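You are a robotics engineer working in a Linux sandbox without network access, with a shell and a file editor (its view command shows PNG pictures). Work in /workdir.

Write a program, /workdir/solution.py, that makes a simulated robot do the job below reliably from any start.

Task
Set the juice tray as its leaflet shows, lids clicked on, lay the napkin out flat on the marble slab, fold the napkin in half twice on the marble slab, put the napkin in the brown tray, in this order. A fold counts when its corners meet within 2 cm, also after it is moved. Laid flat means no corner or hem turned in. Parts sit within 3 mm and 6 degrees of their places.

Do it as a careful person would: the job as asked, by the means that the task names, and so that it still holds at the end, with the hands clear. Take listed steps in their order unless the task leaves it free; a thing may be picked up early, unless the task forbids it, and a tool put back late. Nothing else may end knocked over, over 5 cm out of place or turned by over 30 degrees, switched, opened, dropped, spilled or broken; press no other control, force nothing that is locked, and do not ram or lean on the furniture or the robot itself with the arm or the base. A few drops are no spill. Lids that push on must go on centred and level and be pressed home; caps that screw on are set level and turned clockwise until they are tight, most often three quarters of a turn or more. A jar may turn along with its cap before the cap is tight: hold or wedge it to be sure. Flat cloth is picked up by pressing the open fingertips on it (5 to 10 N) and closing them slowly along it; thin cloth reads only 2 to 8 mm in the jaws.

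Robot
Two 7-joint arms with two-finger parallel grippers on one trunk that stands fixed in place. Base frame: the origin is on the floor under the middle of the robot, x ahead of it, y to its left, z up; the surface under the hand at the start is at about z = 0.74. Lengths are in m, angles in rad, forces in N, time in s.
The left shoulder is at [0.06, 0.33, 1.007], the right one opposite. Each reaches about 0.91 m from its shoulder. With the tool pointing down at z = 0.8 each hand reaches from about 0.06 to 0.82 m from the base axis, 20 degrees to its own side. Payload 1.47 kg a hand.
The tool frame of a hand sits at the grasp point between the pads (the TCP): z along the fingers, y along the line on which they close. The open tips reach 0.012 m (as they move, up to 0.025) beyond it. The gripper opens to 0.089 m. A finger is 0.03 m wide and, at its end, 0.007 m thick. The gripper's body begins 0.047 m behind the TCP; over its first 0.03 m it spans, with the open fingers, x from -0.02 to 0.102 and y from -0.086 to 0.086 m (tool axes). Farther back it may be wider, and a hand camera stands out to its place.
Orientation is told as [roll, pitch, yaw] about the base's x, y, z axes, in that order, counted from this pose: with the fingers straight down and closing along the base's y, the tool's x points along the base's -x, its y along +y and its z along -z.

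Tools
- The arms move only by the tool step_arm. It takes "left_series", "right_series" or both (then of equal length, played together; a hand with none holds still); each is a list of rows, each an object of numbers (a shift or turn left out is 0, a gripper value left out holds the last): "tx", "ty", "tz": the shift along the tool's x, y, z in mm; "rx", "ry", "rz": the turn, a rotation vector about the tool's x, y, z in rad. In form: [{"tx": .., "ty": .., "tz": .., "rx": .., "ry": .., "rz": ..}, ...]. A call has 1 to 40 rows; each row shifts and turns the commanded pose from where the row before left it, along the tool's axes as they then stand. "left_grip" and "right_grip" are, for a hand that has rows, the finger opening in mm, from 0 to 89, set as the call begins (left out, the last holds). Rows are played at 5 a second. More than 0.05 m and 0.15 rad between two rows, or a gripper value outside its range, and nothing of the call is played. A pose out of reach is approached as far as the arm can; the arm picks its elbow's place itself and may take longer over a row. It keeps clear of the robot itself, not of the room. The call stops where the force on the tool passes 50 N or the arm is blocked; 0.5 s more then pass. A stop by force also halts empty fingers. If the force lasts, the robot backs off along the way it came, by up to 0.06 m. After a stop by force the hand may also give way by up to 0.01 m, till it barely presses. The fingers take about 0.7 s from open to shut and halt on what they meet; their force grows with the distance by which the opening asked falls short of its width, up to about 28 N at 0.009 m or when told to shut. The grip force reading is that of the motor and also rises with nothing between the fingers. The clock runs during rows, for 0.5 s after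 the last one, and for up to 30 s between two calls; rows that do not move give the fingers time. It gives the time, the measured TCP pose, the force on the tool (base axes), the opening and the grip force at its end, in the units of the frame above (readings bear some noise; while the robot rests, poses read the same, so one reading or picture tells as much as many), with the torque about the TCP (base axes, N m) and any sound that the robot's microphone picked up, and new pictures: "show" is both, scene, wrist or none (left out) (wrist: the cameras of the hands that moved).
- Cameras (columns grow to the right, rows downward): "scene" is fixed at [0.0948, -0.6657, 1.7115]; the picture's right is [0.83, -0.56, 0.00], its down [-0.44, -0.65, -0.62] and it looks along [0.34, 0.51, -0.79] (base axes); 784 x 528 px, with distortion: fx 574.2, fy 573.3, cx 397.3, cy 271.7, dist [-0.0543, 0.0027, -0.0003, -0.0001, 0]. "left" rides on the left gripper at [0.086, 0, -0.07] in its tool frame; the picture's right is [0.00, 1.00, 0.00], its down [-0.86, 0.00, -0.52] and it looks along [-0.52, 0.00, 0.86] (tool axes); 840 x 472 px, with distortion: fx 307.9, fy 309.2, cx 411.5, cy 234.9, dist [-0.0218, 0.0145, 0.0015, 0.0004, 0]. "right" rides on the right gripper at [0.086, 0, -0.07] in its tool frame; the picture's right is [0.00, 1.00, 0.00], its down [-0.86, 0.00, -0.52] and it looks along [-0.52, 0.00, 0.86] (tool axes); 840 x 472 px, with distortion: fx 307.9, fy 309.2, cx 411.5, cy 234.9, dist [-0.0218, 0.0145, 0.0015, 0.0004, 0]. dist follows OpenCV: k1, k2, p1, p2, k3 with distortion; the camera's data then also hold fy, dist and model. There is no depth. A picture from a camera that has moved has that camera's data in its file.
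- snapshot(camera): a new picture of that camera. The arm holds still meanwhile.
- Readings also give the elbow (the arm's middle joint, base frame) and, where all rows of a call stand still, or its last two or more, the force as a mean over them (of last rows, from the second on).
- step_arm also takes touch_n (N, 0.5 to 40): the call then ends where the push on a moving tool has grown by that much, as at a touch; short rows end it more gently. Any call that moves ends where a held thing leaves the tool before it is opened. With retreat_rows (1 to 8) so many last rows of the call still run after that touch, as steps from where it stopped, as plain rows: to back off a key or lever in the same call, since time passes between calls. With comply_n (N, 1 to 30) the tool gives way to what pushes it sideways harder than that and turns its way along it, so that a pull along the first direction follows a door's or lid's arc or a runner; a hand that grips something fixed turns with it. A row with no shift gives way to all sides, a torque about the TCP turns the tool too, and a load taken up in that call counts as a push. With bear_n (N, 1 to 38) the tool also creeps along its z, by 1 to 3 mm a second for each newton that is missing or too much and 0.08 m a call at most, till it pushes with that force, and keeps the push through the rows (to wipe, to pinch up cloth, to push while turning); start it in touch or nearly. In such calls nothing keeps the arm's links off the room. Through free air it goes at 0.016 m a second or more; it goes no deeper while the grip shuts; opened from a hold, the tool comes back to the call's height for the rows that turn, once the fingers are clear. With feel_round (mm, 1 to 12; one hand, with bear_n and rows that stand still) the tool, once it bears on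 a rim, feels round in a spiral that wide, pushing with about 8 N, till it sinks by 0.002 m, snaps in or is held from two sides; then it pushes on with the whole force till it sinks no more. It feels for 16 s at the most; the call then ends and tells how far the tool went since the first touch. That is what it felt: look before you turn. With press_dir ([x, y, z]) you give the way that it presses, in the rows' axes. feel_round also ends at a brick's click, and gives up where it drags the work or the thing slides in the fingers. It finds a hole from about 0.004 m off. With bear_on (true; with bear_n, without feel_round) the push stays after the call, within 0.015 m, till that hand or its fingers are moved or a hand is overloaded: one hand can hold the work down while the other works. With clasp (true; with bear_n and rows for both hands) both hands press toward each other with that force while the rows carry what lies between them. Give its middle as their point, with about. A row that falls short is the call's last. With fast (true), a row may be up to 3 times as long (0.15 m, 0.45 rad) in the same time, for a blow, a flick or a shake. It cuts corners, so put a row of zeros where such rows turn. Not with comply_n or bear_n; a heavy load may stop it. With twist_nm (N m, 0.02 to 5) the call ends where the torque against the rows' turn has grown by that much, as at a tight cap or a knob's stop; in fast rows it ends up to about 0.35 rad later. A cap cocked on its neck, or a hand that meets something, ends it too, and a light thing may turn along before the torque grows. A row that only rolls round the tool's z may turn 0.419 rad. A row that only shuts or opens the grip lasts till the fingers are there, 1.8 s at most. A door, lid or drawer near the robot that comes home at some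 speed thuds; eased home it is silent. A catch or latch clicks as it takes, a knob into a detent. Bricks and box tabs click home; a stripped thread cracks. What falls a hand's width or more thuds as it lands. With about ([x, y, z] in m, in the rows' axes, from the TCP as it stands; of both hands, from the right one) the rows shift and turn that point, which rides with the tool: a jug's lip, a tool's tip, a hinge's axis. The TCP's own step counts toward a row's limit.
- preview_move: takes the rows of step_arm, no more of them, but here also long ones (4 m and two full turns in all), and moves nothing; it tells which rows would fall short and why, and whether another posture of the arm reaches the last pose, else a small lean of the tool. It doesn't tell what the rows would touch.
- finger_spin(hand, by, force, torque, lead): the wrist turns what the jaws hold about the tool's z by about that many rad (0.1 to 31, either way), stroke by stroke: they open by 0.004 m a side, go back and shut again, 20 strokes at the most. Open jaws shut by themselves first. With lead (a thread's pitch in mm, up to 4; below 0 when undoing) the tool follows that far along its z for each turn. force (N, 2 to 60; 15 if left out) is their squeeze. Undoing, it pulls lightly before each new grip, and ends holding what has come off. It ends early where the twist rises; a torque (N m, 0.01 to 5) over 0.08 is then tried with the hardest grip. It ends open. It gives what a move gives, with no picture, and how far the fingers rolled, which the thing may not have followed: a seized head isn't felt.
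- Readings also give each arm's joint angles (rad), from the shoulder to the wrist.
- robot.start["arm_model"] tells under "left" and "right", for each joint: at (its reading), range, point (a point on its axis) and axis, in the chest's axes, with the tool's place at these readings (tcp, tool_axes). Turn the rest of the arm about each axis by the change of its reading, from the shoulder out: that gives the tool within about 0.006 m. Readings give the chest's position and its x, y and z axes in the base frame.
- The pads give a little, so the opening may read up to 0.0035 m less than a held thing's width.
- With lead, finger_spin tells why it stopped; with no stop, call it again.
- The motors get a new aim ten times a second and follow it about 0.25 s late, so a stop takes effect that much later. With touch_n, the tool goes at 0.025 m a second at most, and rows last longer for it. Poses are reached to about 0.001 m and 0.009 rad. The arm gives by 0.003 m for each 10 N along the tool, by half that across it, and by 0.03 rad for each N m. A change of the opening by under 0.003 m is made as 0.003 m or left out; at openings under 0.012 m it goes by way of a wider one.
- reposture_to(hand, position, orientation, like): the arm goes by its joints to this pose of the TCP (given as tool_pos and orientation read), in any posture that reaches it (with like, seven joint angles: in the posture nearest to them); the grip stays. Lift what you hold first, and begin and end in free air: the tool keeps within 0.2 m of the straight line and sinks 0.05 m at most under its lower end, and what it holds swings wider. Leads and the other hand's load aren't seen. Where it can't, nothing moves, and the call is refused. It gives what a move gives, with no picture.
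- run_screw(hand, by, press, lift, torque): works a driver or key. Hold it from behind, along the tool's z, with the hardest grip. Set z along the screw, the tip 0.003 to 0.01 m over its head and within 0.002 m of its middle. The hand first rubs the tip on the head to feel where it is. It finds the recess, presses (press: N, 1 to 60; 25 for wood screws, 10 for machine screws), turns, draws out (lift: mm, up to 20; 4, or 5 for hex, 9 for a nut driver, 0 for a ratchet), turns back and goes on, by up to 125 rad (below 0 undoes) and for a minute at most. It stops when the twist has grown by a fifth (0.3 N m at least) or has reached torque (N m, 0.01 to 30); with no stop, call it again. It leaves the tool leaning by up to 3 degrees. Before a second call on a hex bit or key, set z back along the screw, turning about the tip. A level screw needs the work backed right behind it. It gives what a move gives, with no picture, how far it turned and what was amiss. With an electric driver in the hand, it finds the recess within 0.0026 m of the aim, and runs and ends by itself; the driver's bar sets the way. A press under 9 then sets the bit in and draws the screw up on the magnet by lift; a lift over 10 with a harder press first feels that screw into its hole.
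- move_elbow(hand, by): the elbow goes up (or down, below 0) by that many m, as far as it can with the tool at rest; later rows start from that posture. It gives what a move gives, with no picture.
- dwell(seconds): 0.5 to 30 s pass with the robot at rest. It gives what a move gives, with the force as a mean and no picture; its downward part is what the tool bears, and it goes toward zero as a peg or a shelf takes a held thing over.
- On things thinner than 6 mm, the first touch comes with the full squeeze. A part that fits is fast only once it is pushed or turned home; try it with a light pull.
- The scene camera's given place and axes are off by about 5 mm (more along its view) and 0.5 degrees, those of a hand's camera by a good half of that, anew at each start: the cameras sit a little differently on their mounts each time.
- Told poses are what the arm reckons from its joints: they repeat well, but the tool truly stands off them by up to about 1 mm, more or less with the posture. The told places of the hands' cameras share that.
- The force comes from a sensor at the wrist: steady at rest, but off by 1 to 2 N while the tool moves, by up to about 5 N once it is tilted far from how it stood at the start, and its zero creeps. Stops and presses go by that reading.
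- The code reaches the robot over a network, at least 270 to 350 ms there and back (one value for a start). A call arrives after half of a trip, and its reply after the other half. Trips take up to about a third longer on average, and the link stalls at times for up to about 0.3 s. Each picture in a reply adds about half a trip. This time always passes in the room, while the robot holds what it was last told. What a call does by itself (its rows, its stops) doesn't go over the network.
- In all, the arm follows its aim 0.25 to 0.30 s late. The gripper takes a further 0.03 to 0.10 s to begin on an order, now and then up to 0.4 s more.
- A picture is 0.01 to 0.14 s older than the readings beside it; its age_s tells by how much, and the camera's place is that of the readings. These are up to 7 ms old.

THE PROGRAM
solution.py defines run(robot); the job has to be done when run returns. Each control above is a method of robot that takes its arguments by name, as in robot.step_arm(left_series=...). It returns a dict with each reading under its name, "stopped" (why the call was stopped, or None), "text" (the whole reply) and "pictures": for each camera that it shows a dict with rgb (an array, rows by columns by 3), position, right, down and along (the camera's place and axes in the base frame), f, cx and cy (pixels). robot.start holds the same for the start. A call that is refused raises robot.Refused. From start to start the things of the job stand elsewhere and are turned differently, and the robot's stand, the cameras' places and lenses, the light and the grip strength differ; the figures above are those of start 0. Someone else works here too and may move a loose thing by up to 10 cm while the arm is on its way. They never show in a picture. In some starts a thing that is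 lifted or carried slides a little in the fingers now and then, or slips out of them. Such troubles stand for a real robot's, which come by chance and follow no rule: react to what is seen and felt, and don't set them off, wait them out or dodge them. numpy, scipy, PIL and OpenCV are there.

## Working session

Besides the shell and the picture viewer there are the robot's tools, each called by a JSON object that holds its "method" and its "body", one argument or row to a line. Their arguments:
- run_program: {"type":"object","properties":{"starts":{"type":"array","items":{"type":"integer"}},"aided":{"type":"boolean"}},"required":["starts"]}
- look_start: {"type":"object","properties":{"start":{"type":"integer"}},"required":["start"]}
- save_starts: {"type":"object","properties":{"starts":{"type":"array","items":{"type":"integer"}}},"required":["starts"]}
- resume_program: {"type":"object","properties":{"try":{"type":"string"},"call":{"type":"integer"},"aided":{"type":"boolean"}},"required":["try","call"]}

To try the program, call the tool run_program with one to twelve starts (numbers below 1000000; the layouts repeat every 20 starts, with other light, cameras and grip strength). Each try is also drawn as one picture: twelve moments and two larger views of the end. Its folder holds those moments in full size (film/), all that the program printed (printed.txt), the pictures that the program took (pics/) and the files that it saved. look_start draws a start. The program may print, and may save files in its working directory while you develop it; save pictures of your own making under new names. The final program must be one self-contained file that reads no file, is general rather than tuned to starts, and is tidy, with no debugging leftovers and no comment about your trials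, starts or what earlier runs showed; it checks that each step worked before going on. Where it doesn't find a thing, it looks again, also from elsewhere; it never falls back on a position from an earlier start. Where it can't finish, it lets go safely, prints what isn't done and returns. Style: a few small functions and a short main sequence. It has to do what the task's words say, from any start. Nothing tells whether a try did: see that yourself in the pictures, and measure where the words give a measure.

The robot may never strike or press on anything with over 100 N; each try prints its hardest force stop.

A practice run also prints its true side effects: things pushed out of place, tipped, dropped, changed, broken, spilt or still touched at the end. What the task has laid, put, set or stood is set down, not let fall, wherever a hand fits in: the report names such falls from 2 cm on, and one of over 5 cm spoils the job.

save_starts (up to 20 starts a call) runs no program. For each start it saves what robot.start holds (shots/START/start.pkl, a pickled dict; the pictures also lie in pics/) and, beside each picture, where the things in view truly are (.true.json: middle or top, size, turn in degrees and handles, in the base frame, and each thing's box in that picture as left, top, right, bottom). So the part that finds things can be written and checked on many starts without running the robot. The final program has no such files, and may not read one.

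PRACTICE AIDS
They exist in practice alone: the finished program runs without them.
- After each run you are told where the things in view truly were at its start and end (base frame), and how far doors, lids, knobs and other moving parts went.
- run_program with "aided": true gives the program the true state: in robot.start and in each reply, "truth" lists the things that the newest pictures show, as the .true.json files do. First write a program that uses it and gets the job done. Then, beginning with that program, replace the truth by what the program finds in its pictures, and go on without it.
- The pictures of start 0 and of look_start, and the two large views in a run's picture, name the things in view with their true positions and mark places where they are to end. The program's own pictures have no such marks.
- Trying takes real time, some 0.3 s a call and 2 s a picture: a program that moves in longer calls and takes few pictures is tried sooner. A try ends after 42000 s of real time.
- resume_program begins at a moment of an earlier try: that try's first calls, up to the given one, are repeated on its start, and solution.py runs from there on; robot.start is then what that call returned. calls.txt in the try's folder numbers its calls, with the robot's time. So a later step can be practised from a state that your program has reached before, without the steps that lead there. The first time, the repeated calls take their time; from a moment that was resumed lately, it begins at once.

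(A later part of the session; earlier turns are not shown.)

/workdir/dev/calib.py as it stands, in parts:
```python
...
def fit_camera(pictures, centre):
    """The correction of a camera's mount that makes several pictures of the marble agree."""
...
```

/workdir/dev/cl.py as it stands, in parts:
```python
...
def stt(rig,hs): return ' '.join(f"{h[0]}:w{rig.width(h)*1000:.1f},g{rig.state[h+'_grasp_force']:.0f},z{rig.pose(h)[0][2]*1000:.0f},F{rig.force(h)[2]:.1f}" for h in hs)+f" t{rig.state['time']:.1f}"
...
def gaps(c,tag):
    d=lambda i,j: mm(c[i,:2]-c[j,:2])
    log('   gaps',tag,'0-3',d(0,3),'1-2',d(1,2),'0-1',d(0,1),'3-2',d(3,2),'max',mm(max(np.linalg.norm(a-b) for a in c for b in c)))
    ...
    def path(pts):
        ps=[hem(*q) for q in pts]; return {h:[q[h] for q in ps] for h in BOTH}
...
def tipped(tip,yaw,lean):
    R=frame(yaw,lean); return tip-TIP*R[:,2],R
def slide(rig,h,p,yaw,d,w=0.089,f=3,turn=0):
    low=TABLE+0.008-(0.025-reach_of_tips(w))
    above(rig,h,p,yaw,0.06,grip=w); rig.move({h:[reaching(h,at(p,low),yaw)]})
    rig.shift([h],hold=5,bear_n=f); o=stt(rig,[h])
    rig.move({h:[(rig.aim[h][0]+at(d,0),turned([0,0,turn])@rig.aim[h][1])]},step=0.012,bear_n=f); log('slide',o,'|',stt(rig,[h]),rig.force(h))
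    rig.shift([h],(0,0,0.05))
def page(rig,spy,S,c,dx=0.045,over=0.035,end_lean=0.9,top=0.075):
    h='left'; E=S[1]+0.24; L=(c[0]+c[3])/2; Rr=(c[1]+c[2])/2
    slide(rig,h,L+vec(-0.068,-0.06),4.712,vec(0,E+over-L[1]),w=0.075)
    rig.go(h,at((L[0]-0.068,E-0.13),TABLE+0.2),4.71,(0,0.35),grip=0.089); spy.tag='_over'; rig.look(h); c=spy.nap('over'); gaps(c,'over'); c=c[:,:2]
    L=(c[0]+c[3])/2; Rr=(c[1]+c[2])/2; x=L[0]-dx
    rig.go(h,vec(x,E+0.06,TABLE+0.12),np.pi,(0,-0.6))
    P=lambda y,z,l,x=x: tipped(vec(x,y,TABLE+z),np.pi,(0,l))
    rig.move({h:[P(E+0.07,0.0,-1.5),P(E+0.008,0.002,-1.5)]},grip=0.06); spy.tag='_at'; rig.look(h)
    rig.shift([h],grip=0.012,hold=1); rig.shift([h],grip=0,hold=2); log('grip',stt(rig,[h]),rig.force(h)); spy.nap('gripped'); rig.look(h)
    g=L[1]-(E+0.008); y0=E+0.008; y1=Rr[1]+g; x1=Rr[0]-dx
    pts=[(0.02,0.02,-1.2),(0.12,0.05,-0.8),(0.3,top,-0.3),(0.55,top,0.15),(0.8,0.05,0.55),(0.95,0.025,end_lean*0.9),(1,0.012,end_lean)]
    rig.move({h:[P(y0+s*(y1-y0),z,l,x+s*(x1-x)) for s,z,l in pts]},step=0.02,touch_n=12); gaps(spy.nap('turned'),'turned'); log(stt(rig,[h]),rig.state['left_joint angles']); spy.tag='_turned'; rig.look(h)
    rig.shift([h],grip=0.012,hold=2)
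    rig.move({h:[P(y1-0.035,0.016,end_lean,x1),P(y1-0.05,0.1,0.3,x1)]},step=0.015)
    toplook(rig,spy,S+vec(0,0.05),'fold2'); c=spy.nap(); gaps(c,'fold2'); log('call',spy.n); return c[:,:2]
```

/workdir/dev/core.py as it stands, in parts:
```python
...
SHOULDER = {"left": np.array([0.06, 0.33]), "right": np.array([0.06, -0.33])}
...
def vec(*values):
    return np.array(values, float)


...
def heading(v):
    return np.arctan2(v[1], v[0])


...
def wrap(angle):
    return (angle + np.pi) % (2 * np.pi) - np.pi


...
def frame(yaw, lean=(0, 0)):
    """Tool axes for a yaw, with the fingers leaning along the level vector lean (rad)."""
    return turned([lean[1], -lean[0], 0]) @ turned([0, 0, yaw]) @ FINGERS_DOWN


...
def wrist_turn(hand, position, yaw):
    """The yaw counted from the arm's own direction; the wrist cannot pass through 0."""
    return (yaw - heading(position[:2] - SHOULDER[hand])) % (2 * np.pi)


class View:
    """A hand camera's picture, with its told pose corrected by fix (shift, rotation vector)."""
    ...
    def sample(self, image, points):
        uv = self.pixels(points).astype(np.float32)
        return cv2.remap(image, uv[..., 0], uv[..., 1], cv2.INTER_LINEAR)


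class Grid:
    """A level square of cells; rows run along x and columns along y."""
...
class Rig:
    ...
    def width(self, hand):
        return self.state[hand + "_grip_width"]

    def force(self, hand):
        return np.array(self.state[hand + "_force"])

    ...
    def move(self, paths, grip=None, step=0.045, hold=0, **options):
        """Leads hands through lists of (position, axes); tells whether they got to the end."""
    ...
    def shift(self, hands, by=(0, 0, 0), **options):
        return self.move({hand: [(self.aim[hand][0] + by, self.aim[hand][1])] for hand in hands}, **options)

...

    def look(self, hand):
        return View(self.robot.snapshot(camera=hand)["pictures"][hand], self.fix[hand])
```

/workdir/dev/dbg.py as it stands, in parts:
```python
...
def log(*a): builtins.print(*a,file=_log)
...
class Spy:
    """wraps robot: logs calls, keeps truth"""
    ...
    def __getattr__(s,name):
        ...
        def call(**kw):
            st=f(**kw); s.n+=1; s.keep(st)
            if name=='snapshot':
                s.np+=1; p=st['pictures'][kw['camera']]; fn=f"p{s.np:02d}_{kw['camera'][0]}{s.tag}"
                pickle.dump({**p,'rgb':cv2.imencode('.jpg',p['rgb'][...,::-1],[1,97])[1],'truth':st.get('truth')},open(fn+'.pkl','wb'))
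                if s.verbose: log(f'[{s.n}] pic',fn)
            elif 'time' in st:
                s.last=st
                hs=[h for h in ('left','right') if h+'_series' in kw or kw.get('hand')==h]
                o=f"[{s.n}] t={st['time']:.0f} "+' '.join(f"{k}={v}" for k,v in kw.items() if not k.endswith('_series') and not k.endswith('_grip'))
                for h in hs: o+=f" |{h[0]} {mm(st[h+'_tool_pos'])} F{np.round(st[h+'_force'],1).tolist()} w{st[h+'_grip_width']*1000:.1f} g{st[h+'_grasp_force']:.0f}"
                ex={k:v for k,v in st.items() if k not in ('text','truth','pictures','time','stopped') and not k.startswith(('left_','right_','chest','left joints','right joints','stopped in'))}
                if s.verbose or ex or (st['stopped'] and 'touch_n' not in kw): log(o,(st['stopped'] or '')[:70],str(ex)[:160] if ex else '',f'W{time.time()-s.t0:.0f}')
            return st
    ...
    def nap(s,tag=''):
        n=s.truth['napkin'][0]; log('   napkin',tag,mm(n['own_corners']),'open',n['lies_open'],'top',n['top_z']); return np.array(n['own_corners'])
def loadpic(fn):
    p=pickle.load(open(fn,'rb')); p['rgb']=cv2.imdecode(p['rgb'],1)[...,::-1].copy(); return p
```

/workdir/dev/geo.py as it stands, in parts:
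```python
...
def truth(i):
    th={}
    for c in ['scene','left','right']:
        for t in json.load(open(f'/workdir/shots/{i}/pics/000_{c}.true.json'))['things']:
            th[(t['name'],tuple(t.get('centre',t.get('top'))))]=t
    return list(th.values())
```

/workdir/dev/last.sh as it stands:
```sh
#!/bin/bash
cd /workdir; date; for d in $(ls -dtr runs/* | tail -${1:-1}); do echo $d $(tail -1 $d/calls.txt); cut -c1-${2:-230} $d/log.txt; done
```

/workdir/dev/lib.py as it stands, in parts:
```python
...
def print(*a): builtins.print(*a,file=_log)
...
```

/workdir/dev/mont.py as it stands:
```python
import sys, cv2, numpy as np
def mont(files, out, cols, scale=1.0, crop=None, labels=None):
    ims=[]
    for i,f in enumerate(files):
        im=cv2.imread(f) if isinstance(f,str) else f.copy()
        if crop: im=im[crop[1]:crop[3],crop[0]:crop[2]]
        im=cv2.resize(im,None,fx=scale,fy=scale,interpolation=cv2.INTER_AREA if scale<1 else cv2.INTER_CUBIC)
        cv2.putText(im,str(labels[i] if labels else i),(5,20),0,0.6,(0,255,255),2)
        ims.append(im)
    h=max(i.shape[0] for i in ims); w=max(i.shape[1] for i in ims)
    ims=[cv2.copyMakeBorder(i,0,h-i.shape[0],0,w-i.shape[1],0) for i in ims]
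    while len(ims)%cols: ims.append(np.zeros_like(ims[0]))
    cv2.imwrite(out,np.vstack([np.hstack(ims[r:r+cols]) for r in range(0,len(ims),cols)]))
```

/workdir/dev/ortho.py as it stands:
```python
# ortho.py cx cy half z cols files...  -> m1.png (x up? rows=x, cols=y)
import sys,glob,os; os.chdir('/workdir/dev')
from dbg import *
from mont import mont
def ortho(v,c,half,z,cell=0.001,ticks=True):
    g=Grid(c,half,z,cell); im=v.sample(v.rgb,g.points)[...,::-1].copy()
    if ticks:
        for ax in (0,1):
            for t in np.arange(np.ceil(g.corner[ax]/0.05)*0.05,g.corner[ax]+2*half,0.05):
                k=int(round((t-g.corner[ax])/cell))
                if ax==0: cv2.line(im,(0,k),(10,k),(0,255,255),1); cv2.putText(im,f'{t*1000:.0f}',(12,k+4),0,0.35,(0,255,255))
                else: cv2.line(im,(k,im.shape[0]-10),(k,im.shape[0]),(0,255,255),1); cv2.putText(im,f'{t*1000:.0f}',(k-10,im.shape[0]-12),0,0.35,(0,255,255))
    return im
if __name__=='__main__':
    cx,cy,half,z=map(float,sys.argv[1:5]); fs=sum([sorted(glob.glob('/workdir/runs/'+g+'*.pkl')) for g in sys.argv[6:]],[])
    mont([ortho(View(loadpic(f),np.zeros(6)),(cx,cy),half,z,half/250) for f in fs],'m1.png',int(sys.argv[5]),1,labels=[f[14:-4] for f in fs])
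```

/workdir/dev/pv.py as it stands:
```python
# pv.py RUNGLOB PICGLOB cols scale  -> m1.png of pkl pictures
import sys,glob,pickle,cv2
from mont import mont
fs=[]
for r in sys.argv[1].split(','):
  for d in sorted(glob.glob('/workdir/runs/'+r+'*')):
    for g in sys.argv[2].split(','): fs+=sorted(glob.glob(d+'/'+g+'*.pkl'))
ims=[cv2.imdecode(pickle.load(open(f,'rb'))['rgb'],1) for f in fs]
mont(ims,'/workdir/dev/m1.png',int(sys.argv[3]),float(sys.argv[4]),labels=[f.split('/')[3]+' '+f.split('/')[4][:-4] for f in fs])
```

View /workdir/dev/m1.png

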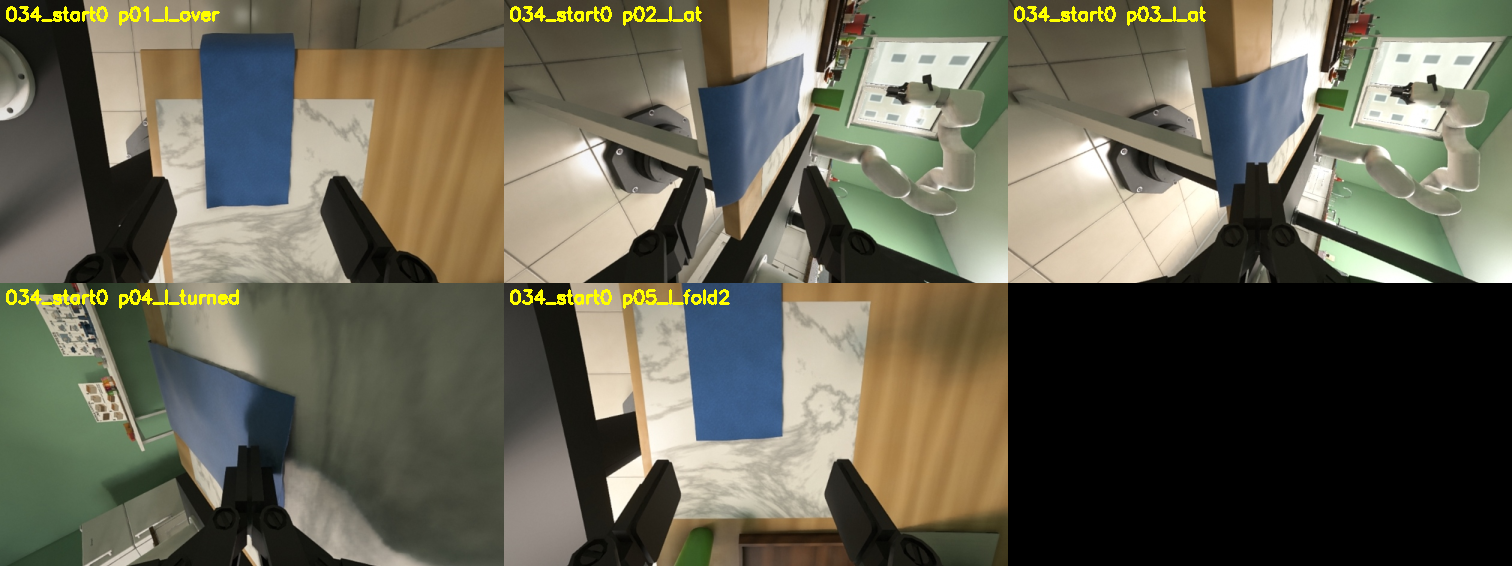

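```bash
cd /workdir
python - <<'E'
s=open('dev/core.py').read()
s=s.replace('''    def look(self, hand):''','''    def reposture(self, hand, position, yaw):
        """Goes by the joints to an upright pose, with the elbow up and the wrist not flipped."""
        like = [-heading(position[:2] - SHOULDER[hand]), 0, 0, 2, 0, 1.2, wrist_turn(hand, position, yaw) - np.pi]
        self.state = self.robot.reposture_to(hand=hand, position=position.tolist(),
                                             orientation=[0, 0, float(wrap(yaw))], like=[float(a) for a in like])
        self.aim[hand] = position, frame(yaw)

    def look(self, hand):''')
open('dev/core.py','w').write(s)
s=open('dev/dbg.py').read()
s=s.replace('''g{st[h+'_grasp_force']:.0f}"
''','''g{st[h+'_grasp_force']:.0f}"+(f" FLIP{np.round(st[h+'_joint angles'],1).tolist()}" if st[h+'_joint angles'][5]<0.1 or abs(st[h+'_joint angles'][4])>1.5 or abs(st[h+'_joint angles'][2])>0.3 else '')
''')
open('dev/dbg.py','w').write(s)
s=open('dev/cl.py').read()
s=s.replace('''    slide(rig,h,L+vec(-0.068,-0.06),4.712,vec(0,E+over-L[1]),w=0.075)
''','''    if L[1]<E: slide(rig,h,L+vec(-0.068,-0.06),4.712,vec(0,E+over-L[1]),w=0.075)
    rig.shift([h],(0,0,0.1)); rig.reposture(h,vec(0.42,0.3,1.0),4.0)
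''')
open('dev/cl.py','w').write(s)
E
cat runs/034_start0/calls.txt | sed -n 58,63p
```

```text
58 141.2 s step_arm
59 144.4 s step_arm
60 145.6 s step_arm
61 147.3 s step_arm
62 147.6 s snapshot
63 151.8 s step_arm
```

{"method": "resume_program", "body": {
  "try": "034_start0",
  "call": 62,
  "aided": true
}}

```text
start 0: the program ran to its end; ended at 194 s after 17 calls; force stops 0; side effects: none; picture: runs/035_start0/film.png
truly, at the start (base frame, m): white spice shaker middle [0.586, -0.488, 0.767], turned -118.0 degrees; green juice cup middle [0.37, -0.088, 0.782], turned 124.0 degrees; steel straw middle [0.481, -0.467, 0.82], turned -89.0 degrees; orange juice cup middle [0.328, -0.184, 0.782], turned -84.0 degrees; steel straw middle [0.525, -0.466, 0.82], turned -89.0 degrees; green cup lid middle [0.36, -0.432, 0.754], turned -97.0 degrees; orange cup lid middle [0.386, -0.344, 0.754], turned 5.0 degrees; napkin middle [0.685, 0.177, 0.759], its own corners [[0.785, 0.207, 0.744], [0.773, 0.114, 0.741], [0.644, 0.035, 0.741], [0.612, 0.262, 0.741]], 40% lying open; marble slab top [0.465, 0.125, 0.74], turned -90.0 degrees; brown tray top [0.545, -0.185, 0.746], turned -90.0 degrees; clear shot beaker middle [0.355, -0.607, 0.767], turned -90.0 degrees; clear juicing bowl middle [0.38, -0.75, 0.767], turned -90.0 degrees; black pulp beaker middle [0.355, -0.522, 0.767], turned -90.0 degrees; orange shaft seal middle [0.455, -0.635, 0.746], turned -90.0 degrees; green froth sieve middle [0.44, -0.555, 0.752], turned -90.0 degrees; white wiper cage middle [0.37, -0.905, 0.771], turned -70.0 degrees
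truly, at the end (base frame, m): white spice shaker middle [0.586, -0.488, 0.767], turned -118.0 degrees; green juice cup middle [0.37, -0.088, 0.782], turned 124.0 degrees; orange juice cup middle [0.328, -0.184, 0.782], turned -84.0 degrees; green cup lid middle [0.36, -0.432, 0.754], turned -97.0 degrees; napkin middle [0.441, 0.175, 0.744], its own corners [[0.501, 0.105, 0.743], [0.506, 0.11, 0.742], [0.498, 0.113, 0.741], [0.5, 0.108, 0.744]], 27% lying open; marble slab top [0.465, 0.125, 0.74], turned -90.0 degrees; brown tray top [0.545, -0.185, 0.746], turned -90.0 degrees; black pulp beaker middle [0.355, -0.522, 0.767], turned -90.0 degrees; clear shot beaker middle [0.355, -0.607, 0.767], turned -90.0 degrees; green froth sieve middle [0.44, -0.555, 0.752], turned -90.0 degrees; orange shaft seal middle [0.455, -0.635, 0.746], turned -90.0 degrees; green pusher middle [0.52, -0.56, 0.781], turned -90.0 degrees; clear juicing bowl middle [0.38, -0.75, 0.767], turned -90.0 degrees; red feed hopper middle [0.615, -0.575, 0.76], turned -90.0 degrees; brown tray middle [0.545, -0.24, 0.751], turned -90.0 degrees; red juicer base middle [0.565, -0.785, 0.805], turned -90.0 degrees
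```

```bash
cd /workdir; dev/last.sh 1 200; cd dev; python pv.py 035 'p0' 3 0.6
```

```text
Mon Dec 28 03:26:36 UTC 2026
runs/035_start0 79 193.8 s snapshot
   napkin  [[507,395,725],[508,124,741],[498,126,741],[506,392,726]] open 0.5 top 0.753
[1] t=149  |r [300,-550,1030] F[-0.1, -0.4, 0.2] w20.0 g0 FLIP[-0.1, -0.6, -0.5, 2.3, -0.3, 1.4, -1.1]   W3
[2] t=151  |l [438,236,1039] F[-0.3, -0.3, 0.4] w88.8 g0 FLIP[-0.0, 0.4, 0.7, 1.5, 2.6, -1.5, -0.9]   W6
[3] t=157 hand=left position=[0.42, 0.3, 1.0] orientation=[0, 0, -2.2831853071795862] like=[0.0831412318884413, 0.0, 0.0, 2.0, 0.0, 1.2, 0.9415485782986481] |l [420,300,1000] F[-0.2, 0.1, 0.4] w88.8 g
[4] t=159  |l [439,235,940] F[-0.4, -0.3, 0.4] w88.8 g0 FLIP[0.0, -0.1, 0.4, 2.3, -0.3, 1.2, 2.1]   W21
[5] pic p01_l_over
   napkin over [[507,395,725],[508,124,741],[498,126,741],[506,392,726]] open 0.5 top 0.753
   gaps over 0-3 [1,3] 1-2 [10,-2] 0-1 [-1,271] 3-2 [8,266] max 271
[6] t=164  |l [462,425,860] F[0.5, -0.1, -0.1] w88.8 g0 FLIP[-0.2, 0.2, -0.3, 2.2, 0.6, 1.2, -0.9]   W27
[7] t=166  |l [461,398,743] F[2.0, -2.2, 0.3] w59.9 g0   W31
[8] pic p02_l_at
[9] t=169  |l [462,398,743] F[1.6, -1.8, 0.2] w11.6 g0   W41
[10] t=170  |l [462,398,743] F[1.6, -1.8, 0.1] w1.9 g28   W53
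grip l:w1.9,g28,z743,F0.1 t170.3 [ 1.6 -1.8  0.1]
   napkin gripped [[506,400,741],[508,124,741],[498,126,741],[505,396,739]] open 0.51 top 0.752
[11] pic p03_l_at
[12] t=185 touch_n=12 |l [458,126,768] F[-0.7, -1.3, 1.1] w1.9 g27   W196
   napkin turned [[501,122,761],[506,123,742],[498,125,741],[501,131,770]] open 0.26 top 0.77
   gaps turned 0-3 [0,-9] 1-2 [8,-2] 0-1 [-5,-1] 3-2 [3,6] max 30
l:w1.9,g27,z768,F1.1 t185.2 [0.693, 0.724, 0.096, 1.737, -0.653, 1.457, 1.134]
[13] pic p04_l_turned
[14] t=187  |l [457,125,768] F[-0.2, -1.1, 3.2] w11.9 g0   W217
[15] t=190  |l [458,88,864] F[-0.6, -0.1, 0.2] w11.9 g0   W229
[16] t=194  |l [465,124,941] F[-0.6, -0.3, 0.3] w88.3 g0   W234
[17] pic p05_l_fold2
   napkin fold2 [[501,105,743],[506,110,742],[498,113,741],[500,108,744]] open 0.27 top 0.755
   napkin  [[501,105,743],[506,110,742],[498,113,741],[500,108,744]] open 0.27 top 0.755
   gaps fold2 0-3 [1,-3] 1-2 [8,-3] 0-1 [-5,-5] 3-2 [2,-5] max 9
call 17
```

View /workdir/dev/m1.png

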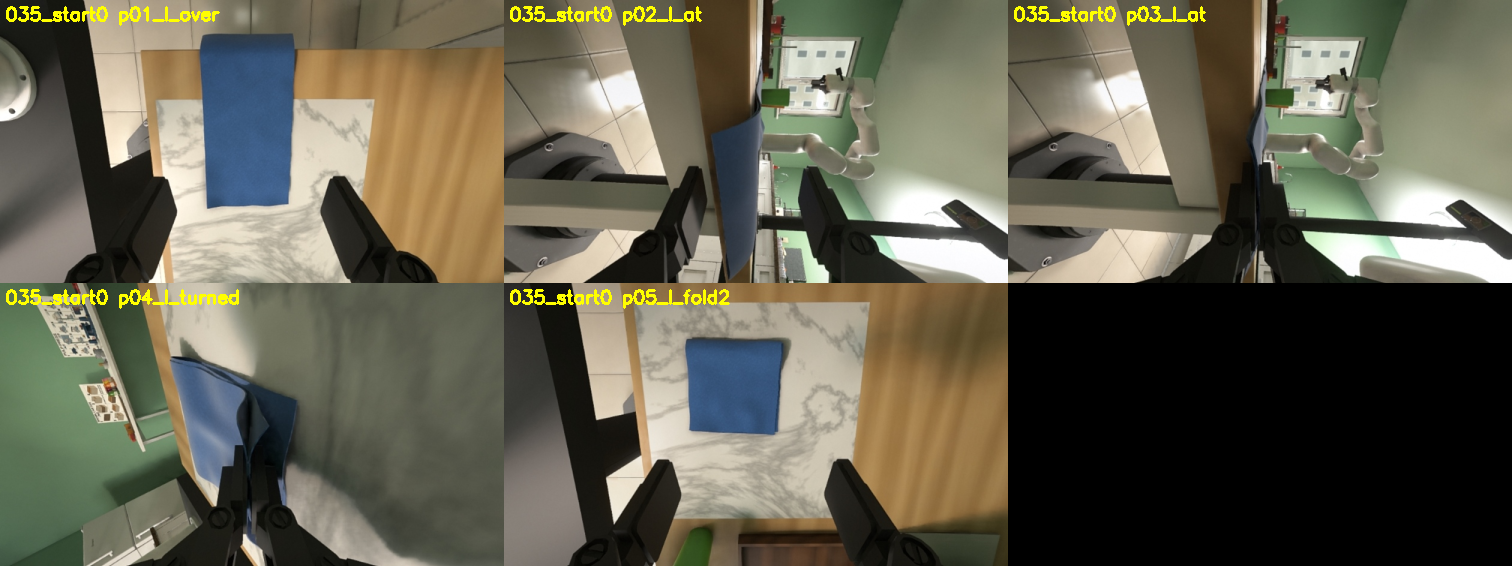

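```bash
cd /workdir
cat >> dev/cl.py <<'E'
def edge_take(rig,spy,x,E):
    h='left'; P=lambda y,z,l: tipped(vec(x,y,TABLE+z),np.pi,(0,l))
    rig.go(h,vec(x,E+0.06,TABLE+0.12),np.pi,(0,-0.6))
    rig.move({h:[P(E+0.07,0.0,-1.5),P(E+0.008,0.002,-1.5)]},grip=0.07); spy.tag='_at'; rig.look(h)
    rig.shift([h],grip=0.012,hold=1); rig.shift([h],grip=0,hold=2); log('grip',stt(rig,[h]),rig.force(h)); gaps(spy.nap('gripped'),'gripped')
def to_tray(rig,spy,S,c,over=0.035,dx=0.045,lean=0.75):
    h='left'; E=S[1]+0.24; T=S+vec(0.08,-0.31); C=c.mean(0)+vec(-0.068,0.068)
    slide(rig,h,C,4.712,vec(0,E+over-0.068-C[1]),w=0.075,turn=-np.pi)
    rig.go(h,at((C[0],E-0.13),TABLE+0.2),4.71,(0,0.35),grip=0.089); spy.tag='_over'; rig.look(h); c=spy.nap('over'); gaps(c,'over'); c=c[:,:2].mean(0)
    x=c[0]+dx; edge_take(rig,spy,x,E); x1=T[0]-0.068+dx
    P=lambda x,y,z,l: tipped(vec(x,y,TABLE+z),np.pi,(0,l))
    rig.move({h:[P(x,E+0.008,0.03,-1.3),P(x,E-0.02,0.08,-0.8),P(x,E-0.06,0.17,-0.3),P(x1,T[1]-0.07,0.17,-0.3)]},step=0.025); gaps(spy.nap(),'hang'); spy.tag='_hang'; rig.look(h)
    rig.move({h:[P(x1,T[1]+y,z+0.006,l) for y,z,l in [(-0.065,0.115,-0.3),(-0.04,0.09,-0.45),(0,0.055,-0.65),(0.035,0.016,-lean)]]},step=0.015,touch_n=12); gaps(spy.nap(),'laid'); spy.tag='_laid'; rig.look(h)
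    rig.shift([h],grip=0.012,hold=2)
    rig.move({h:[P(x1,T[1]+0.07,0.035,-lean),P(x1,T[1]+0.09,0.1,-0.4)]},step=0.015)
    rig.go(h,at(T+vec(-0.05,0.1),TABLE+0.18),2.2,(0.2,-0.3),grip=0.089); spy.tag='_tray'; rig.look(h); gaps(spy.nap(),'tray')
E
cat > solution.py <<'E'
import sys; sys.path.insert(0,'/workdir/dev')
from cl import *
def run(robot):
    spy=Spy(robot,True); rig=Rig(spy)
    S=np.array(spy.truth['marble slab'][0]['top'])[:2]; c=spy.nap()[:,:2]
    c=to_tray(rig,spy,S,c)
E
```

```text
(no output)
```

{"method": "resume_program", "body": {
  "try": "035_start0",
  "call": 79,
  "aided": true
}}

```text
start 0: the program ran to its end; ended at 246 s after 20 calls; force stops 0; side effects: none; picture: runs/036_start0/film.png
truly, at the start (base frame, m): white spice shaker middle [0.586, -0.488, 0.767], turned -118.0 degrees; green juice cup middle [0.37, -0.088, 0.782], turned 124.0 degrees; steel straw middle [0.481, -0.467, 0.82], turned -89.0 degrees; orange juice cup middle [0.328, -0.184, 0.782], turned -84.0 degrees; steel straw middle [0.525, -0.466, 0.82], turned -89.0 degrees; green cup lid middle [0.36, -0.432, 0.754], turned -97.0 degrees; orange cup lid middle [0.386, -0.344, 0.754], turned 5.0 degrees; napkin middle [0.685, 0.177, 0.759], its own corners [[0.785, 0.207, 0.744], [0.773, 0.114, 0.741], [0.644, 0.035, 0.741], [0.612, 0.262, 0.741]], 40% lying open; marble slab top [0.465, 0.125, 0.74], turned -90.0 degrees; brown tray top [0.545, -0.185, 0.746], turned -90.0 degrees; clear shot beaker middle [0.355, -0.607, 0.767], turned -90.0 degrees; clear juicing bowl middle [0.38, -0.75, 0.767], turned -90.0 degrees; black pulp beaker middle [0.355, -0.522, 0.767], turned -90.0 degrees; orange shaft seal middle [0.455,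 -0.635, 0.746], turned -90.0 degrees; green froth sieve middle [0.44, -0.555, 0.752], turned -90.0 degrees; white wiper cage middle [0.37, -0.905, 0.771], turned -70.0 degrees
truly, at the end (base frame, m): white spice shaker middle [0.586, -0.488, 0.767], turned -118.0 degrees; green juice cup middle [0.37, -0.088, 0.782], turned 124.0 degrees; orange juice cup middle [0.328, -0.184, 0.782], turned -84.0 degrees; green cup lid middle [0.36, -0.432, 0.754], turned -97.0 degrees; orange cup lid middle [0.386, -0.344, 0.754], turned 5.0 degrees; napkin middle [0.543, -0.114, 0.759], its own corners [[0.485, -0.057, 0.745], [0.485, -0.062, 0.753], [0.475, -0.086, 0.754], [0.482, -0.048, 0.766]], 26% lying open; marble slab top [0.465, 0.125, 0.74], turned -90.0 degrees; brown tray top [0.545, -0.185, 0.746], turned -90.0 degrees; brown tray middle [0.545, -0.24, 0.751], turned -90.0 degrees; black pulp beaker middle [0.355, -0.522, 0.767], turned -90.0 degrees; clear shot beaker middle [0.355, -0.607, 0.767], turned -90.0 degrees; green froth sieve middle [0.44, -0.555, 0.752], turned -90.0 degrees; orange shaft seal middle [0.455, -0.635, 0.746], turned -90.0 degrees; green pusher middle [0.52, -0.56, 0.781], turned -90.0 degrees; clear juicing bowl middle [0.38, -0.75, 0.767], turned -90.0 degrees; leaflet middle [0.806, -0.286, 0.873], turned -89.0 degrees
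```

```bash
cd /workdir; dev/last.sh 1 200; cd dev; python pv.py 036 'p0' 3 0.6
```

```text
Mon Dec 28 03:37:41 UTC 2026
runs/036_start0 99 245.7 s snapshot
   napkin  [[501,103,743],[506,108,742],[498,110,741],[501,105,744]] open 0.27 top 0.755
[1] t=195  |l [434,174,826] F[-0.1, 0.1, 0.3] w74.5 g0   W3
[2] t=196  |l [434,174,765] F[0.2, -0.1, 0.4] w74.5 g0   W7
[3] t=198 bear_n=3 |l [434,174,761] F[-1.1, 0.8, 3.7] w74.8 g1   W19
[4] t=203 bear_n=3 |l [433,332,761] F[-0.3, -0.6, 3.1] w74.8 g1   W78
slide l:w74.8,g1,z761,F3.7 t197.9 | l:w74.8,g1,z761,F3.1 t203.4 [-0.3 -0.6  3.1]
[5] t=205  |l [433,332,810] F[-0.3, 0.4, 0.3] w74.5 g0   W87
[6] t=210  |l [433,236,940] F[-0.7, -0.2, 0.3] w88.3 g0 FLIP[-0.4, -0.2, 0.8, 2.3, -0.2, 1.1, 2.0]   W98
[7] pic p01_l_over
   napkin over [[361,395,715],[357,393,718],[365,388,716],[362,398,721]] open 0.24 top 0.755
   gaps over 0-3 [-1,-3] 1-2 [-8,5] 0-1 [4,2] 3-2 [-3,10] max 12
[8] t=215  |l [407,426,859] F[0.7, -0.1, -0.1] w88.8 g0   W105
[9] t=217  |l [407,398,743] F[1.6, -2.2, 0.4] w69.7 g0   W110
[10] pic p02_l_at
[11] t=220  |l [406,398,743] F[1.6, -2.3, 0.4] w15.7 g10   W129
[12] t=221  |l [406,398,743] F[1.6, -2.2, 0.4] w14.9 g28   W149
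grip l:w14.9,g28,z743,F0.4 t221.2 [ 1.6 -2.2  0.4]
   napkin gripped [[366,402,734],[367,397,730],[374,387,726],[364,405,743]] open 0.25 top 0.756
   gaps gripped 0-3 [2,-3] 1-2 [-7,10] 0-1 [-1,5] 3-2 [-10,18] max 27
[13] t=229  |l [520,-248,935] F[0.1, 0.3, 0.2] w14.3 g28 FLIP[0.6, 0.9, 0.4, 0.9, -0.1, 1.1, 0.9]   W224
   napkin  [[480,-239,936],[479,-237,928],[492,-235,914],[477,-250,942]] open 0.11 top 0.942
   gaps hang 0-3 [3,11] 1-2 [-13,-2] 0-1 [1,-2] 3-2 [-15,-15] max 35
[14] pic p03_l_hang
[15] t=238 touch_n=12 |l [520,-134,781] F[1.0, -0.2, 0.0] w14.3 g28 FLIP[-0.1, 1.0, 0.9, 1.9, 0.0, 0.2, 0.4]   W323
   napkin  [[481,-123,773],[480,-127,765],[491,-130,755],[478,-126,778]] open 0.25 top 0.785
   gaps laid 0-3 [3,3] 1-2 [-11,3] 0-1 [1,4] 3-2 [-13,4] max 27
[16] pic p04_l_laid
[17] t=240  |l [519,-135,781] F[0.8, -0.3, 0.2] w15.7 g10 FLIP[-0.1, 1.0, 0.9, 1.9, 0.0, 0.2, 0.4]   W341
[18] t=243  |l [522,-85,863] F[0.5, 0.2, -0.2] w15.1 g10 FLIP[0.1, 0.6, 0.7, 1.8, -0.0, 0.6, 0.6]   W362
[19] t=245  |l [495,-84,920] F[-0.3, 0.4, 0.3] w88.8 g0 FLIP[-0.0, 0.4, 0.8, 2.0, -0.3, 0.6, 0.0]   W376
[20] pic p05_l_tray
   napkin  [[485,-57,745],[485,-62,753],[475,-86,754],[482,-48,766]] open 0.26 top 0.782
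   gaps tray 0-3 [3,-9] 1-2 [10,24] 0-1 [0,5] 3-2 [7,38] max 40
```

View /workdir/dev/m1.png

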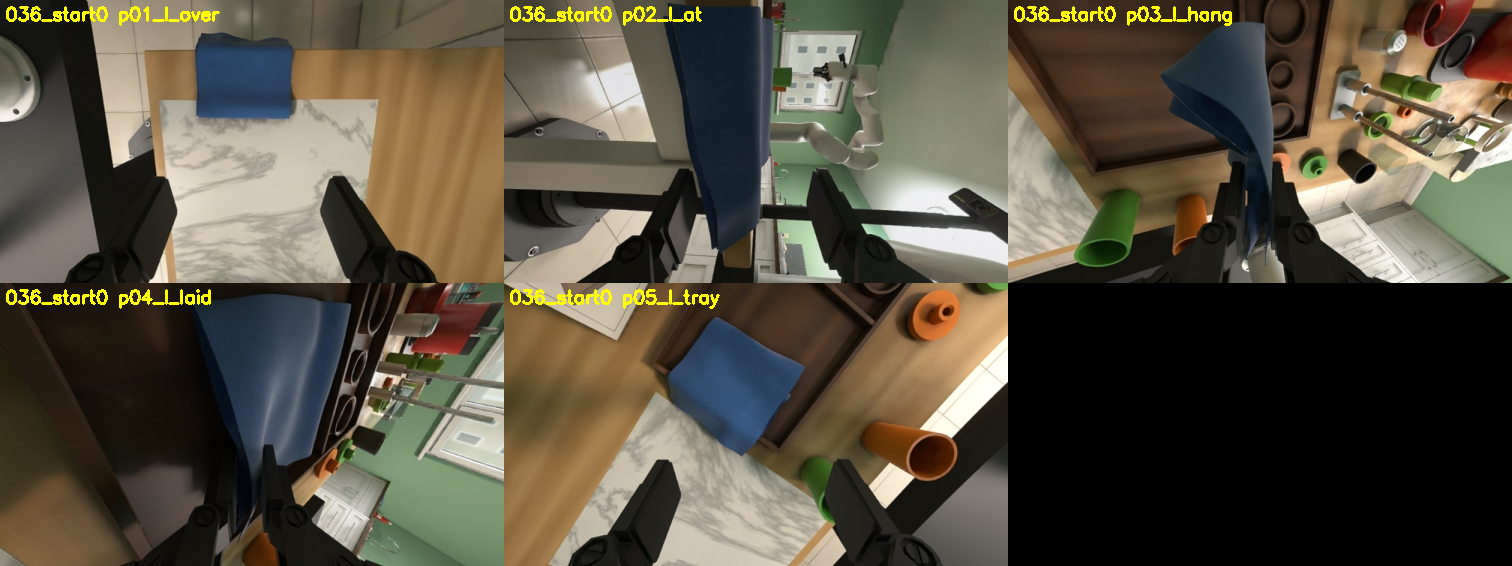

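```bash
cd /workdir; python - <<'E'
s=open('dev/cl.py').read()
s=s.replace('''    rig.move({h:[P(E+0.07,0.0,-1.5),P(E+0.008,0.002,-1.5)]},grip=0.07); spy.tag='_at'; rig.look(h)
    rig.shift([h],grip=0.012,hold=1); rig.shift([h],grip=0,hold=2); log('grip',stt(rig,[h]),rig.force(h)); gaps(spy.nap('gripped'),'gripped')''',
'''    rig.move({h:[P(E+0.07,-0.012,-1.65),P(E+0.002,-0.012,-1.65)]},grip=0.054); spy.tag='_at'; rig.look(h)
    rig.move({h:[P(E+0.008,-0.002,-1.65),P(E+0.012,0.02,-1.6)]},step=0.008); rig.look(h); spy.nap('scooped')
    rig.move({h:[P(E+0.012,0.008,-1.55)]},grip=0.012,hold=1); rig.shift([h],grip=0,hold=2); log('grip',stt(rig,[h]),rig.force(h)); gaps(spy.nap('gripped'),'gripped'); rig.look(h)''')
s=s.replace('''    slide(rig,h,C,4.712,vec(0,E+over-0.068-C[1]),w=0.075,turn=-np.pi)
''','''    if c[0,1]>E: C=c.mean(0)+0.068
    else: slide(rig,h,C,4.712,vec(0,E+over-0.068-C[1]),w=0.075,turn=-np.pi)
''')
s=s.replace('''    rig.shift([h],grip=0.012,hold=2)
    rig.move({h:[P(x1,T[1]+0.07''','''    rig.shift([h],grip=rig.width(h)+0.014,hold=2); spy.nap('opened')
    rig.move({h:[P(x1,T[1]+0.07''')
s=s.replace("abs(st","abs(st")
open('dev/cl.py','w').write(s)
s=open('dev/dbg.py').read()
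s=s.replace("abs(st[h+'_joint angles'][2])>0.3","abs(st[h+'_joint angles'][2])>1.2")
open('dev/dbg.py','w').write(s)
E
sed -n 84,87p runs/036_start0/calls.txt
```

```text
84 204.6 s step_arm
85 210.3 s step_arm
86 210.6 s snapshot
87 214.8 s step_arm
```

{"method": "resume_program", "body": {
  "try": "036_start0",
  "call": 86,
  "aided": true
}}

```text
start 0: the program ran to its end; ended at 256 s after 18 calls; force stops 0; side effects: none; picture: runs/037_start0/film.png
truly, at the start (base frame, m): white spice shaker middle [0.586, -0.488, 0.767], turned -118.0 degrees; green juice cup middle [0.37, -0.088, 0.782], turned 124.0 degrees; steel straw middle [0.481, -0.467, 0.82], turned -89.0 degrees; orange juice cup middle [0.328, -0.184, 0.782], turned -84.0 degrees; steel straw middle [0.525, -0.466, 0.82], turned -89.0 degrees; green cup lid middle [0.36, -0.432, 0.754], turned -97.0 degrees; orange cup lid middle [0.386, -0.344, 0.754], turned 5.0 degrees; napkin middle [0.685, 0.177, 0.759], its own corners [[0.785, 0.207, 0.744], [0.773, 0.114, 0.741], [0.644, 0.035, 0.741], [0.612, 0.262, 0.741]], 40% lying open; marble slab top [0.465, 0.125, 0.74], turned -90.0 degrees; brown tray top [0.545, -0.185, 0.746], turned -90.0 degrees; clear shot beaker middle [0.355, -0.607, 0.767], turned -90.0 degrees; clear juicing bowl middle [0.38, -0.75, 0.767], turned -90.0 degrees; black pulp beaker middle [0.355, -0.522, 0.767], turned -90.0 degrees; orange shaft seal middle [0.455, -0.635, 0.746], turned -90.0 degrees; green froth sieve middle [0.44, -0.555, 0.752], turned -90.0 degrees; white wiper cage middle [0.37, -0.905, 0.771], turned -70.0 degrees
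truly, at the end (base frame, m): white spice shaker middle [0.586, -0.488, 0.767], turned -118.0 degrees; green juice cup middle [0.37, -0.088, 0.782], turned 124.0 degrees; orange juice cup middle [0.328, -0.184, 0.782], turned -84.0 degrees; green cup lid middle [0.36, -0.432, 0.754], turned -97.0 degrees; orange cup lid middle [0.386, -0.344, 0.754], turned 5.0 degrees; napkin middle [0.536, -0.191, 0.751], its own corners [[0.477, -0.121, 0.748], [0.474, -0.124, 0.748], [0.48, -0.131, 0.747], [0.478, -0.123, 0.749]], 26% lying open; marble slab top [0.465, 0.125, 0.74], turned -90.0 degrees; brown tray top [0.545, -0.185, 0.746], turned -90.0 degrees; brown tray middle [0.545, -0.24, 0.751], turned -90.0 degrees; black pulp beaker middle [0.355, -0.522, 0.767], turned -90.0 degrees; clear shot beaker middle [0.355, -0.607, 0.767], turned -90.0 degrees; green froth sieve middle [0.44, -0.555, 0.752], turned -90.0 degrees; orange shaft seal middle [0.455, -0.635, 0.746], turned -90.0 degrees; green pusher middle [0.52, -0.56, 0.781], turned -90.0 degrees; clear juicing bowl middle [0.38, -0.75, 0.767], turned -90.0 degrees; leaflet middle [0.806, -0.286, 0.873], turned -89.0 degrees
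```

```bash
cd /workdir; dev/last.sh 1 200; cd dev; python pv.py 037 'p0[2-9]' 3 0.6
```

```text
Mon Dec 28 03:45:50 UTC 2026
runs/037_start0 104 255.6 s snapshot
   napkin  [[361,395,715],[357,393,718],[365,388,716],[362,398,721]] open 0.24 top 0.755
[1] t=212  |l [430,234,940] F[-0.6, -0.1, 0.3] w88.3 g0   W3
[2] pic p01_l_over
   napkin over [[361,395,715],[357,393,718],[365,388,716],[362,398,721]] open 0.24 top 0.755
   gaps over 0-3 [-1,-3] 1-2 [-8,5] 0-1 [4,2] 3-2 [-3,10] max 12
[3] t=217  |l [407,425,859] F[0.6, -0.2, 0.3] w88.3 g0   W10
[4] t=220  |l [406,392,726] F[2.4, -2.6, 1.2] w53.7 g0   W15
[5] pic p02_l_at
[6] t=222  |l [406,401,758] F[1.7, -2.3, 0.4] w53.7 g0   W26
[7] pic p03_l_at
   napkin scooped [[363,403,727],[359,399,727],[366,394,726],[364,401,730]] open 0.26 top 0.755
[8] t=224  |l [406,402,748] F[2.0, -2.7, 0.6] w12.4 g0   W45
[9] t=231  |l [406,402,748] F[2.0, -2.6, 0.8] w3.5 g10   W111
grip l:w3.5,g10,z748,F0.8 t230.6 [ 2.  -2.6  0.8]
   napkin gripped [[361,404,751],[358,400,743],[367,393,735],[361,403,752]] open 0.25 top 0.756
   gaps gripped 0-3 [0,1] 1-2 [-9,7] 0-1 [3,4] 3-2 [-6,10] max 21
[10] pic p04_l_at
[11] t=239  |l [521,-249,935] F[0.2, 0.0, 0.1] w3.5 g9   W196
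   napkin  [[476,-251,936],[472,-250,931],[481,-244,922],[476,-254,936]] open 0.1 top 0.936
   gaps hang 0-3 [0,3] 1-2 [-9,-6] 0-1 [4,-1] 3-2 [-5,-10] max 18
[12] pic p05_l_hang
[13] t=248 touch_n=12 |l [522,-135,781] F[0.8, -0.7, 0.2] w3.5 g10   W286
   napkin  [[477,-136,784],[473,-134,776],[481,-137,768],[477,-137,784]] open 0.25 top 0.784
   gaps laid 0-3 [0,1] 1-2 [-8,3] 0-1 [4,-2] 3-2 [-4,0] max 17
[14] pic p06_l_laid
[15] t=250  |l [522,-135,782] F[0.6, -0.3, 0.2] w17.5 g0   W306
   napkin opened [[476,-126,768],[473,-128,763],[480,-133,758],[477,-128,769]] open 0.26 top 0.776
[16] t=253  |l [522,-85,863] F[0.1, 0.1, 0.4] w17.5 g0   W316
[17] t=255  |l [494,-85,919] F[0.1, 0.1, 0.1] w88.8 g0   W319
[18] pic p07_l_tray
   napkin  [[477,-121,748],[474,-124,748],[480,-131,747],[478,-123,749]] open 0.26 top 0.77
   gaps tray 0-3 [-1,2] 1-2 [-6,7] 0-1 [3,3] 3-2 [-2,8] max 10
```

View /workdir/dev/m1.png

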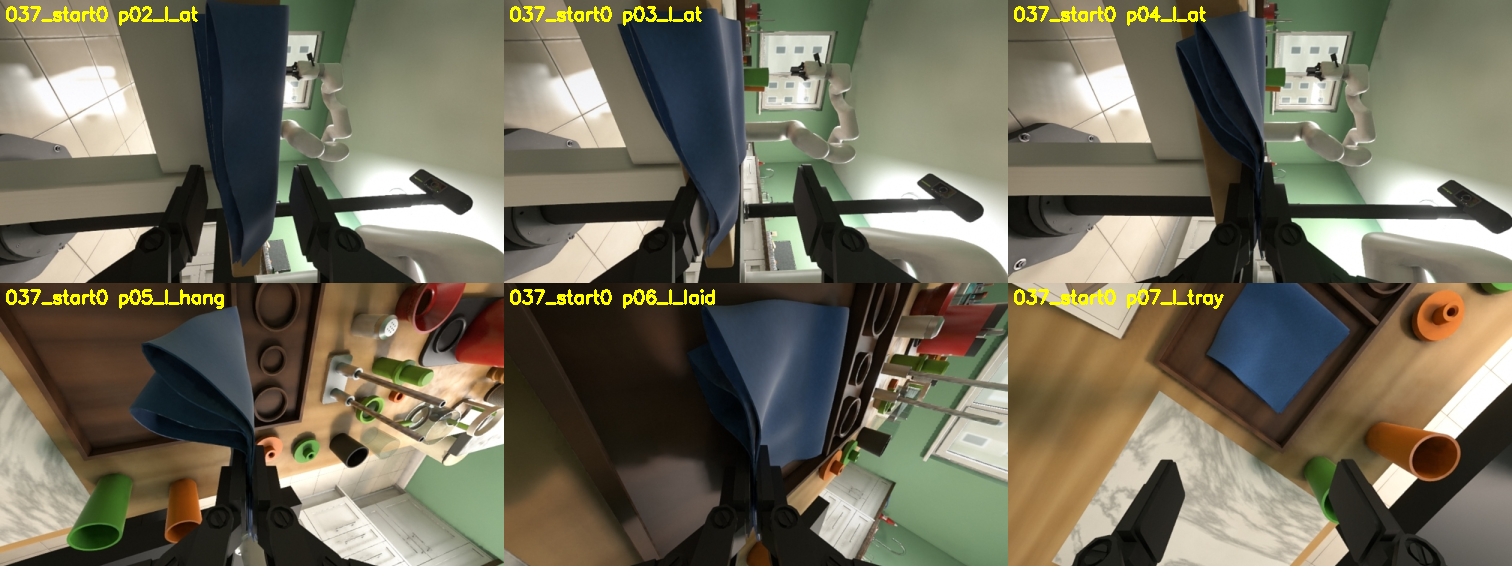

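```bash
cd /workdir
ls runs/014_start0; cat runs/014_start0/solution.py; cat dev/tcal.py
```

```text
calls.txt
film
film.png
log.txt
p01_l.pkl
p02_l.pkl
p03_l.pkl
p04_l.pkl
p05_r.pkl
p06_r.pkl
p07_r.pkl
p08_r.pkl
p09_r.pkl
pics
printed.txt
solution.py
import sys; sys.path.insert(0,'/workdir/dev')
from dbg import *
def aimed(target,yaw,height,tilt=0.35):
    # TCP such that the camera looks at target with the given tilt from the vertical
    xy=np.array(target[:2])+towards(yaw)*(0.086-(height+0.07)*np.tan(tilt))
    return at(xy,TABLE+height)
def run(robot):
    spy=Spy(robot); rig=Rig(spy)
    T=vec(0.43,0.2)
    for yaw,h in [(0.3,0.3),(1.57,0.17),(3.0,0.25),(4.6,0.15)]:
        rig.go('left',aimed(T,yaw,h),yaw); rig.look('left')
    rig.go('left',vec(0.35,0.5,1.0),4.9)
    for yaw,h,T in [(0.3,0.3,(0.42,-0.4)),(1.2,0.3,(0.45,-0.15)),(1.57,0.2,(0.43,0.15)),(3.0,0.25,(0.40,0.12)),(4.4,0.2,(0.40,0.1))]:
        rig.go('right',aimed(T,yaw,h),yaw); rig.look('right')
import sys,glob,os
os.chdir('/tmp')
from dbg import *; from calib import *
from mont import mont
ims=[]
for s in (0,3,14,15):
    fs=sorted(glob.glob(f'/workdir/runs/014_start{s}/p*.pkl')); P=[loadpic(f) for f in fs]
    S=[t for t in P[0]['truth'] if t['name']=='marble slab'][0]['top']
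    for pics in (P[:4],P[6:9]):
        t=time.time(); fix=fit_camera(pics,(0.43,0.2)); print(s,time.time()-t)
        g=Grid(S,0.2,0.74,0.0008)
        if s in(3,15):
          for f in (np.zeros(6),fix):
            im=np.mean([View(p,f).sample(p['rgb'],g.points) for p in pics],0).astype(np.uint8)[...,::-1].copy()
            cv2.rectangle(im,(int(0.03/0.0008),int(0.035/0.0008)),(int(0.37/0.0008),int(0.365/0.0008)),(0,0,255),1)
            ims.append(im)
mont(ims,'/workdir/dev/m1.png',4,0.8)
```

```bash
cd /workdir/dev; sed -i '/print(len(result.fun)/d' calib.py; cat > t1.py <<'E'
import os,glob
from ortho import *; from calib import *
ims=[]
for s,(tx,ty) in {3:(0.495,-0.14),14:(0.445,-0.09)}.items():
    P=[loadpic(f) for f in sorted(glob.glob(f'/workdir/runs/014_start{s}/p*.pkl'))]
    fix=fit_camera(P[6:9],(0.43,0.2)); print(fix)
    for k in (4,5):
        g=Grid((tx,ty-0.07),0.12,0.753,0.0003); im=View(P[k],fix).sample(P[k]['rgb'],g.points)[...,::-1].copy()
        im=np.clip(im*1.8,0,255).astype(np.uint8)
        for d in np.arange(-0.1,0.101,0.02):
            k_=int((d+0.12)/0.0003); cv2.line(im,(0,k_),(15,k_),(0,255,255)); cv2.putText(im,f'{d*1000:.0f}',(16,k_+4),0,0.4,(0,255,255))
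            cv2.line(im,(k_,0),(k_,15),(0,255,255)); cv2.putText(im,f'{d*1000-70:.0f}',(k_-10,28),0,0.4,(0,255,255))
        ims.append(im[:,:520])
mont(ims,'m1.png',4,0.85)
E
python t1.py
```

```text
[-0.004   0.0016 -0.0012 -0.0041  0.0037 -0.0064]
[ 0.0007  0.0011 -0.0004 -0.0018  0.0014  0.003 ]
```

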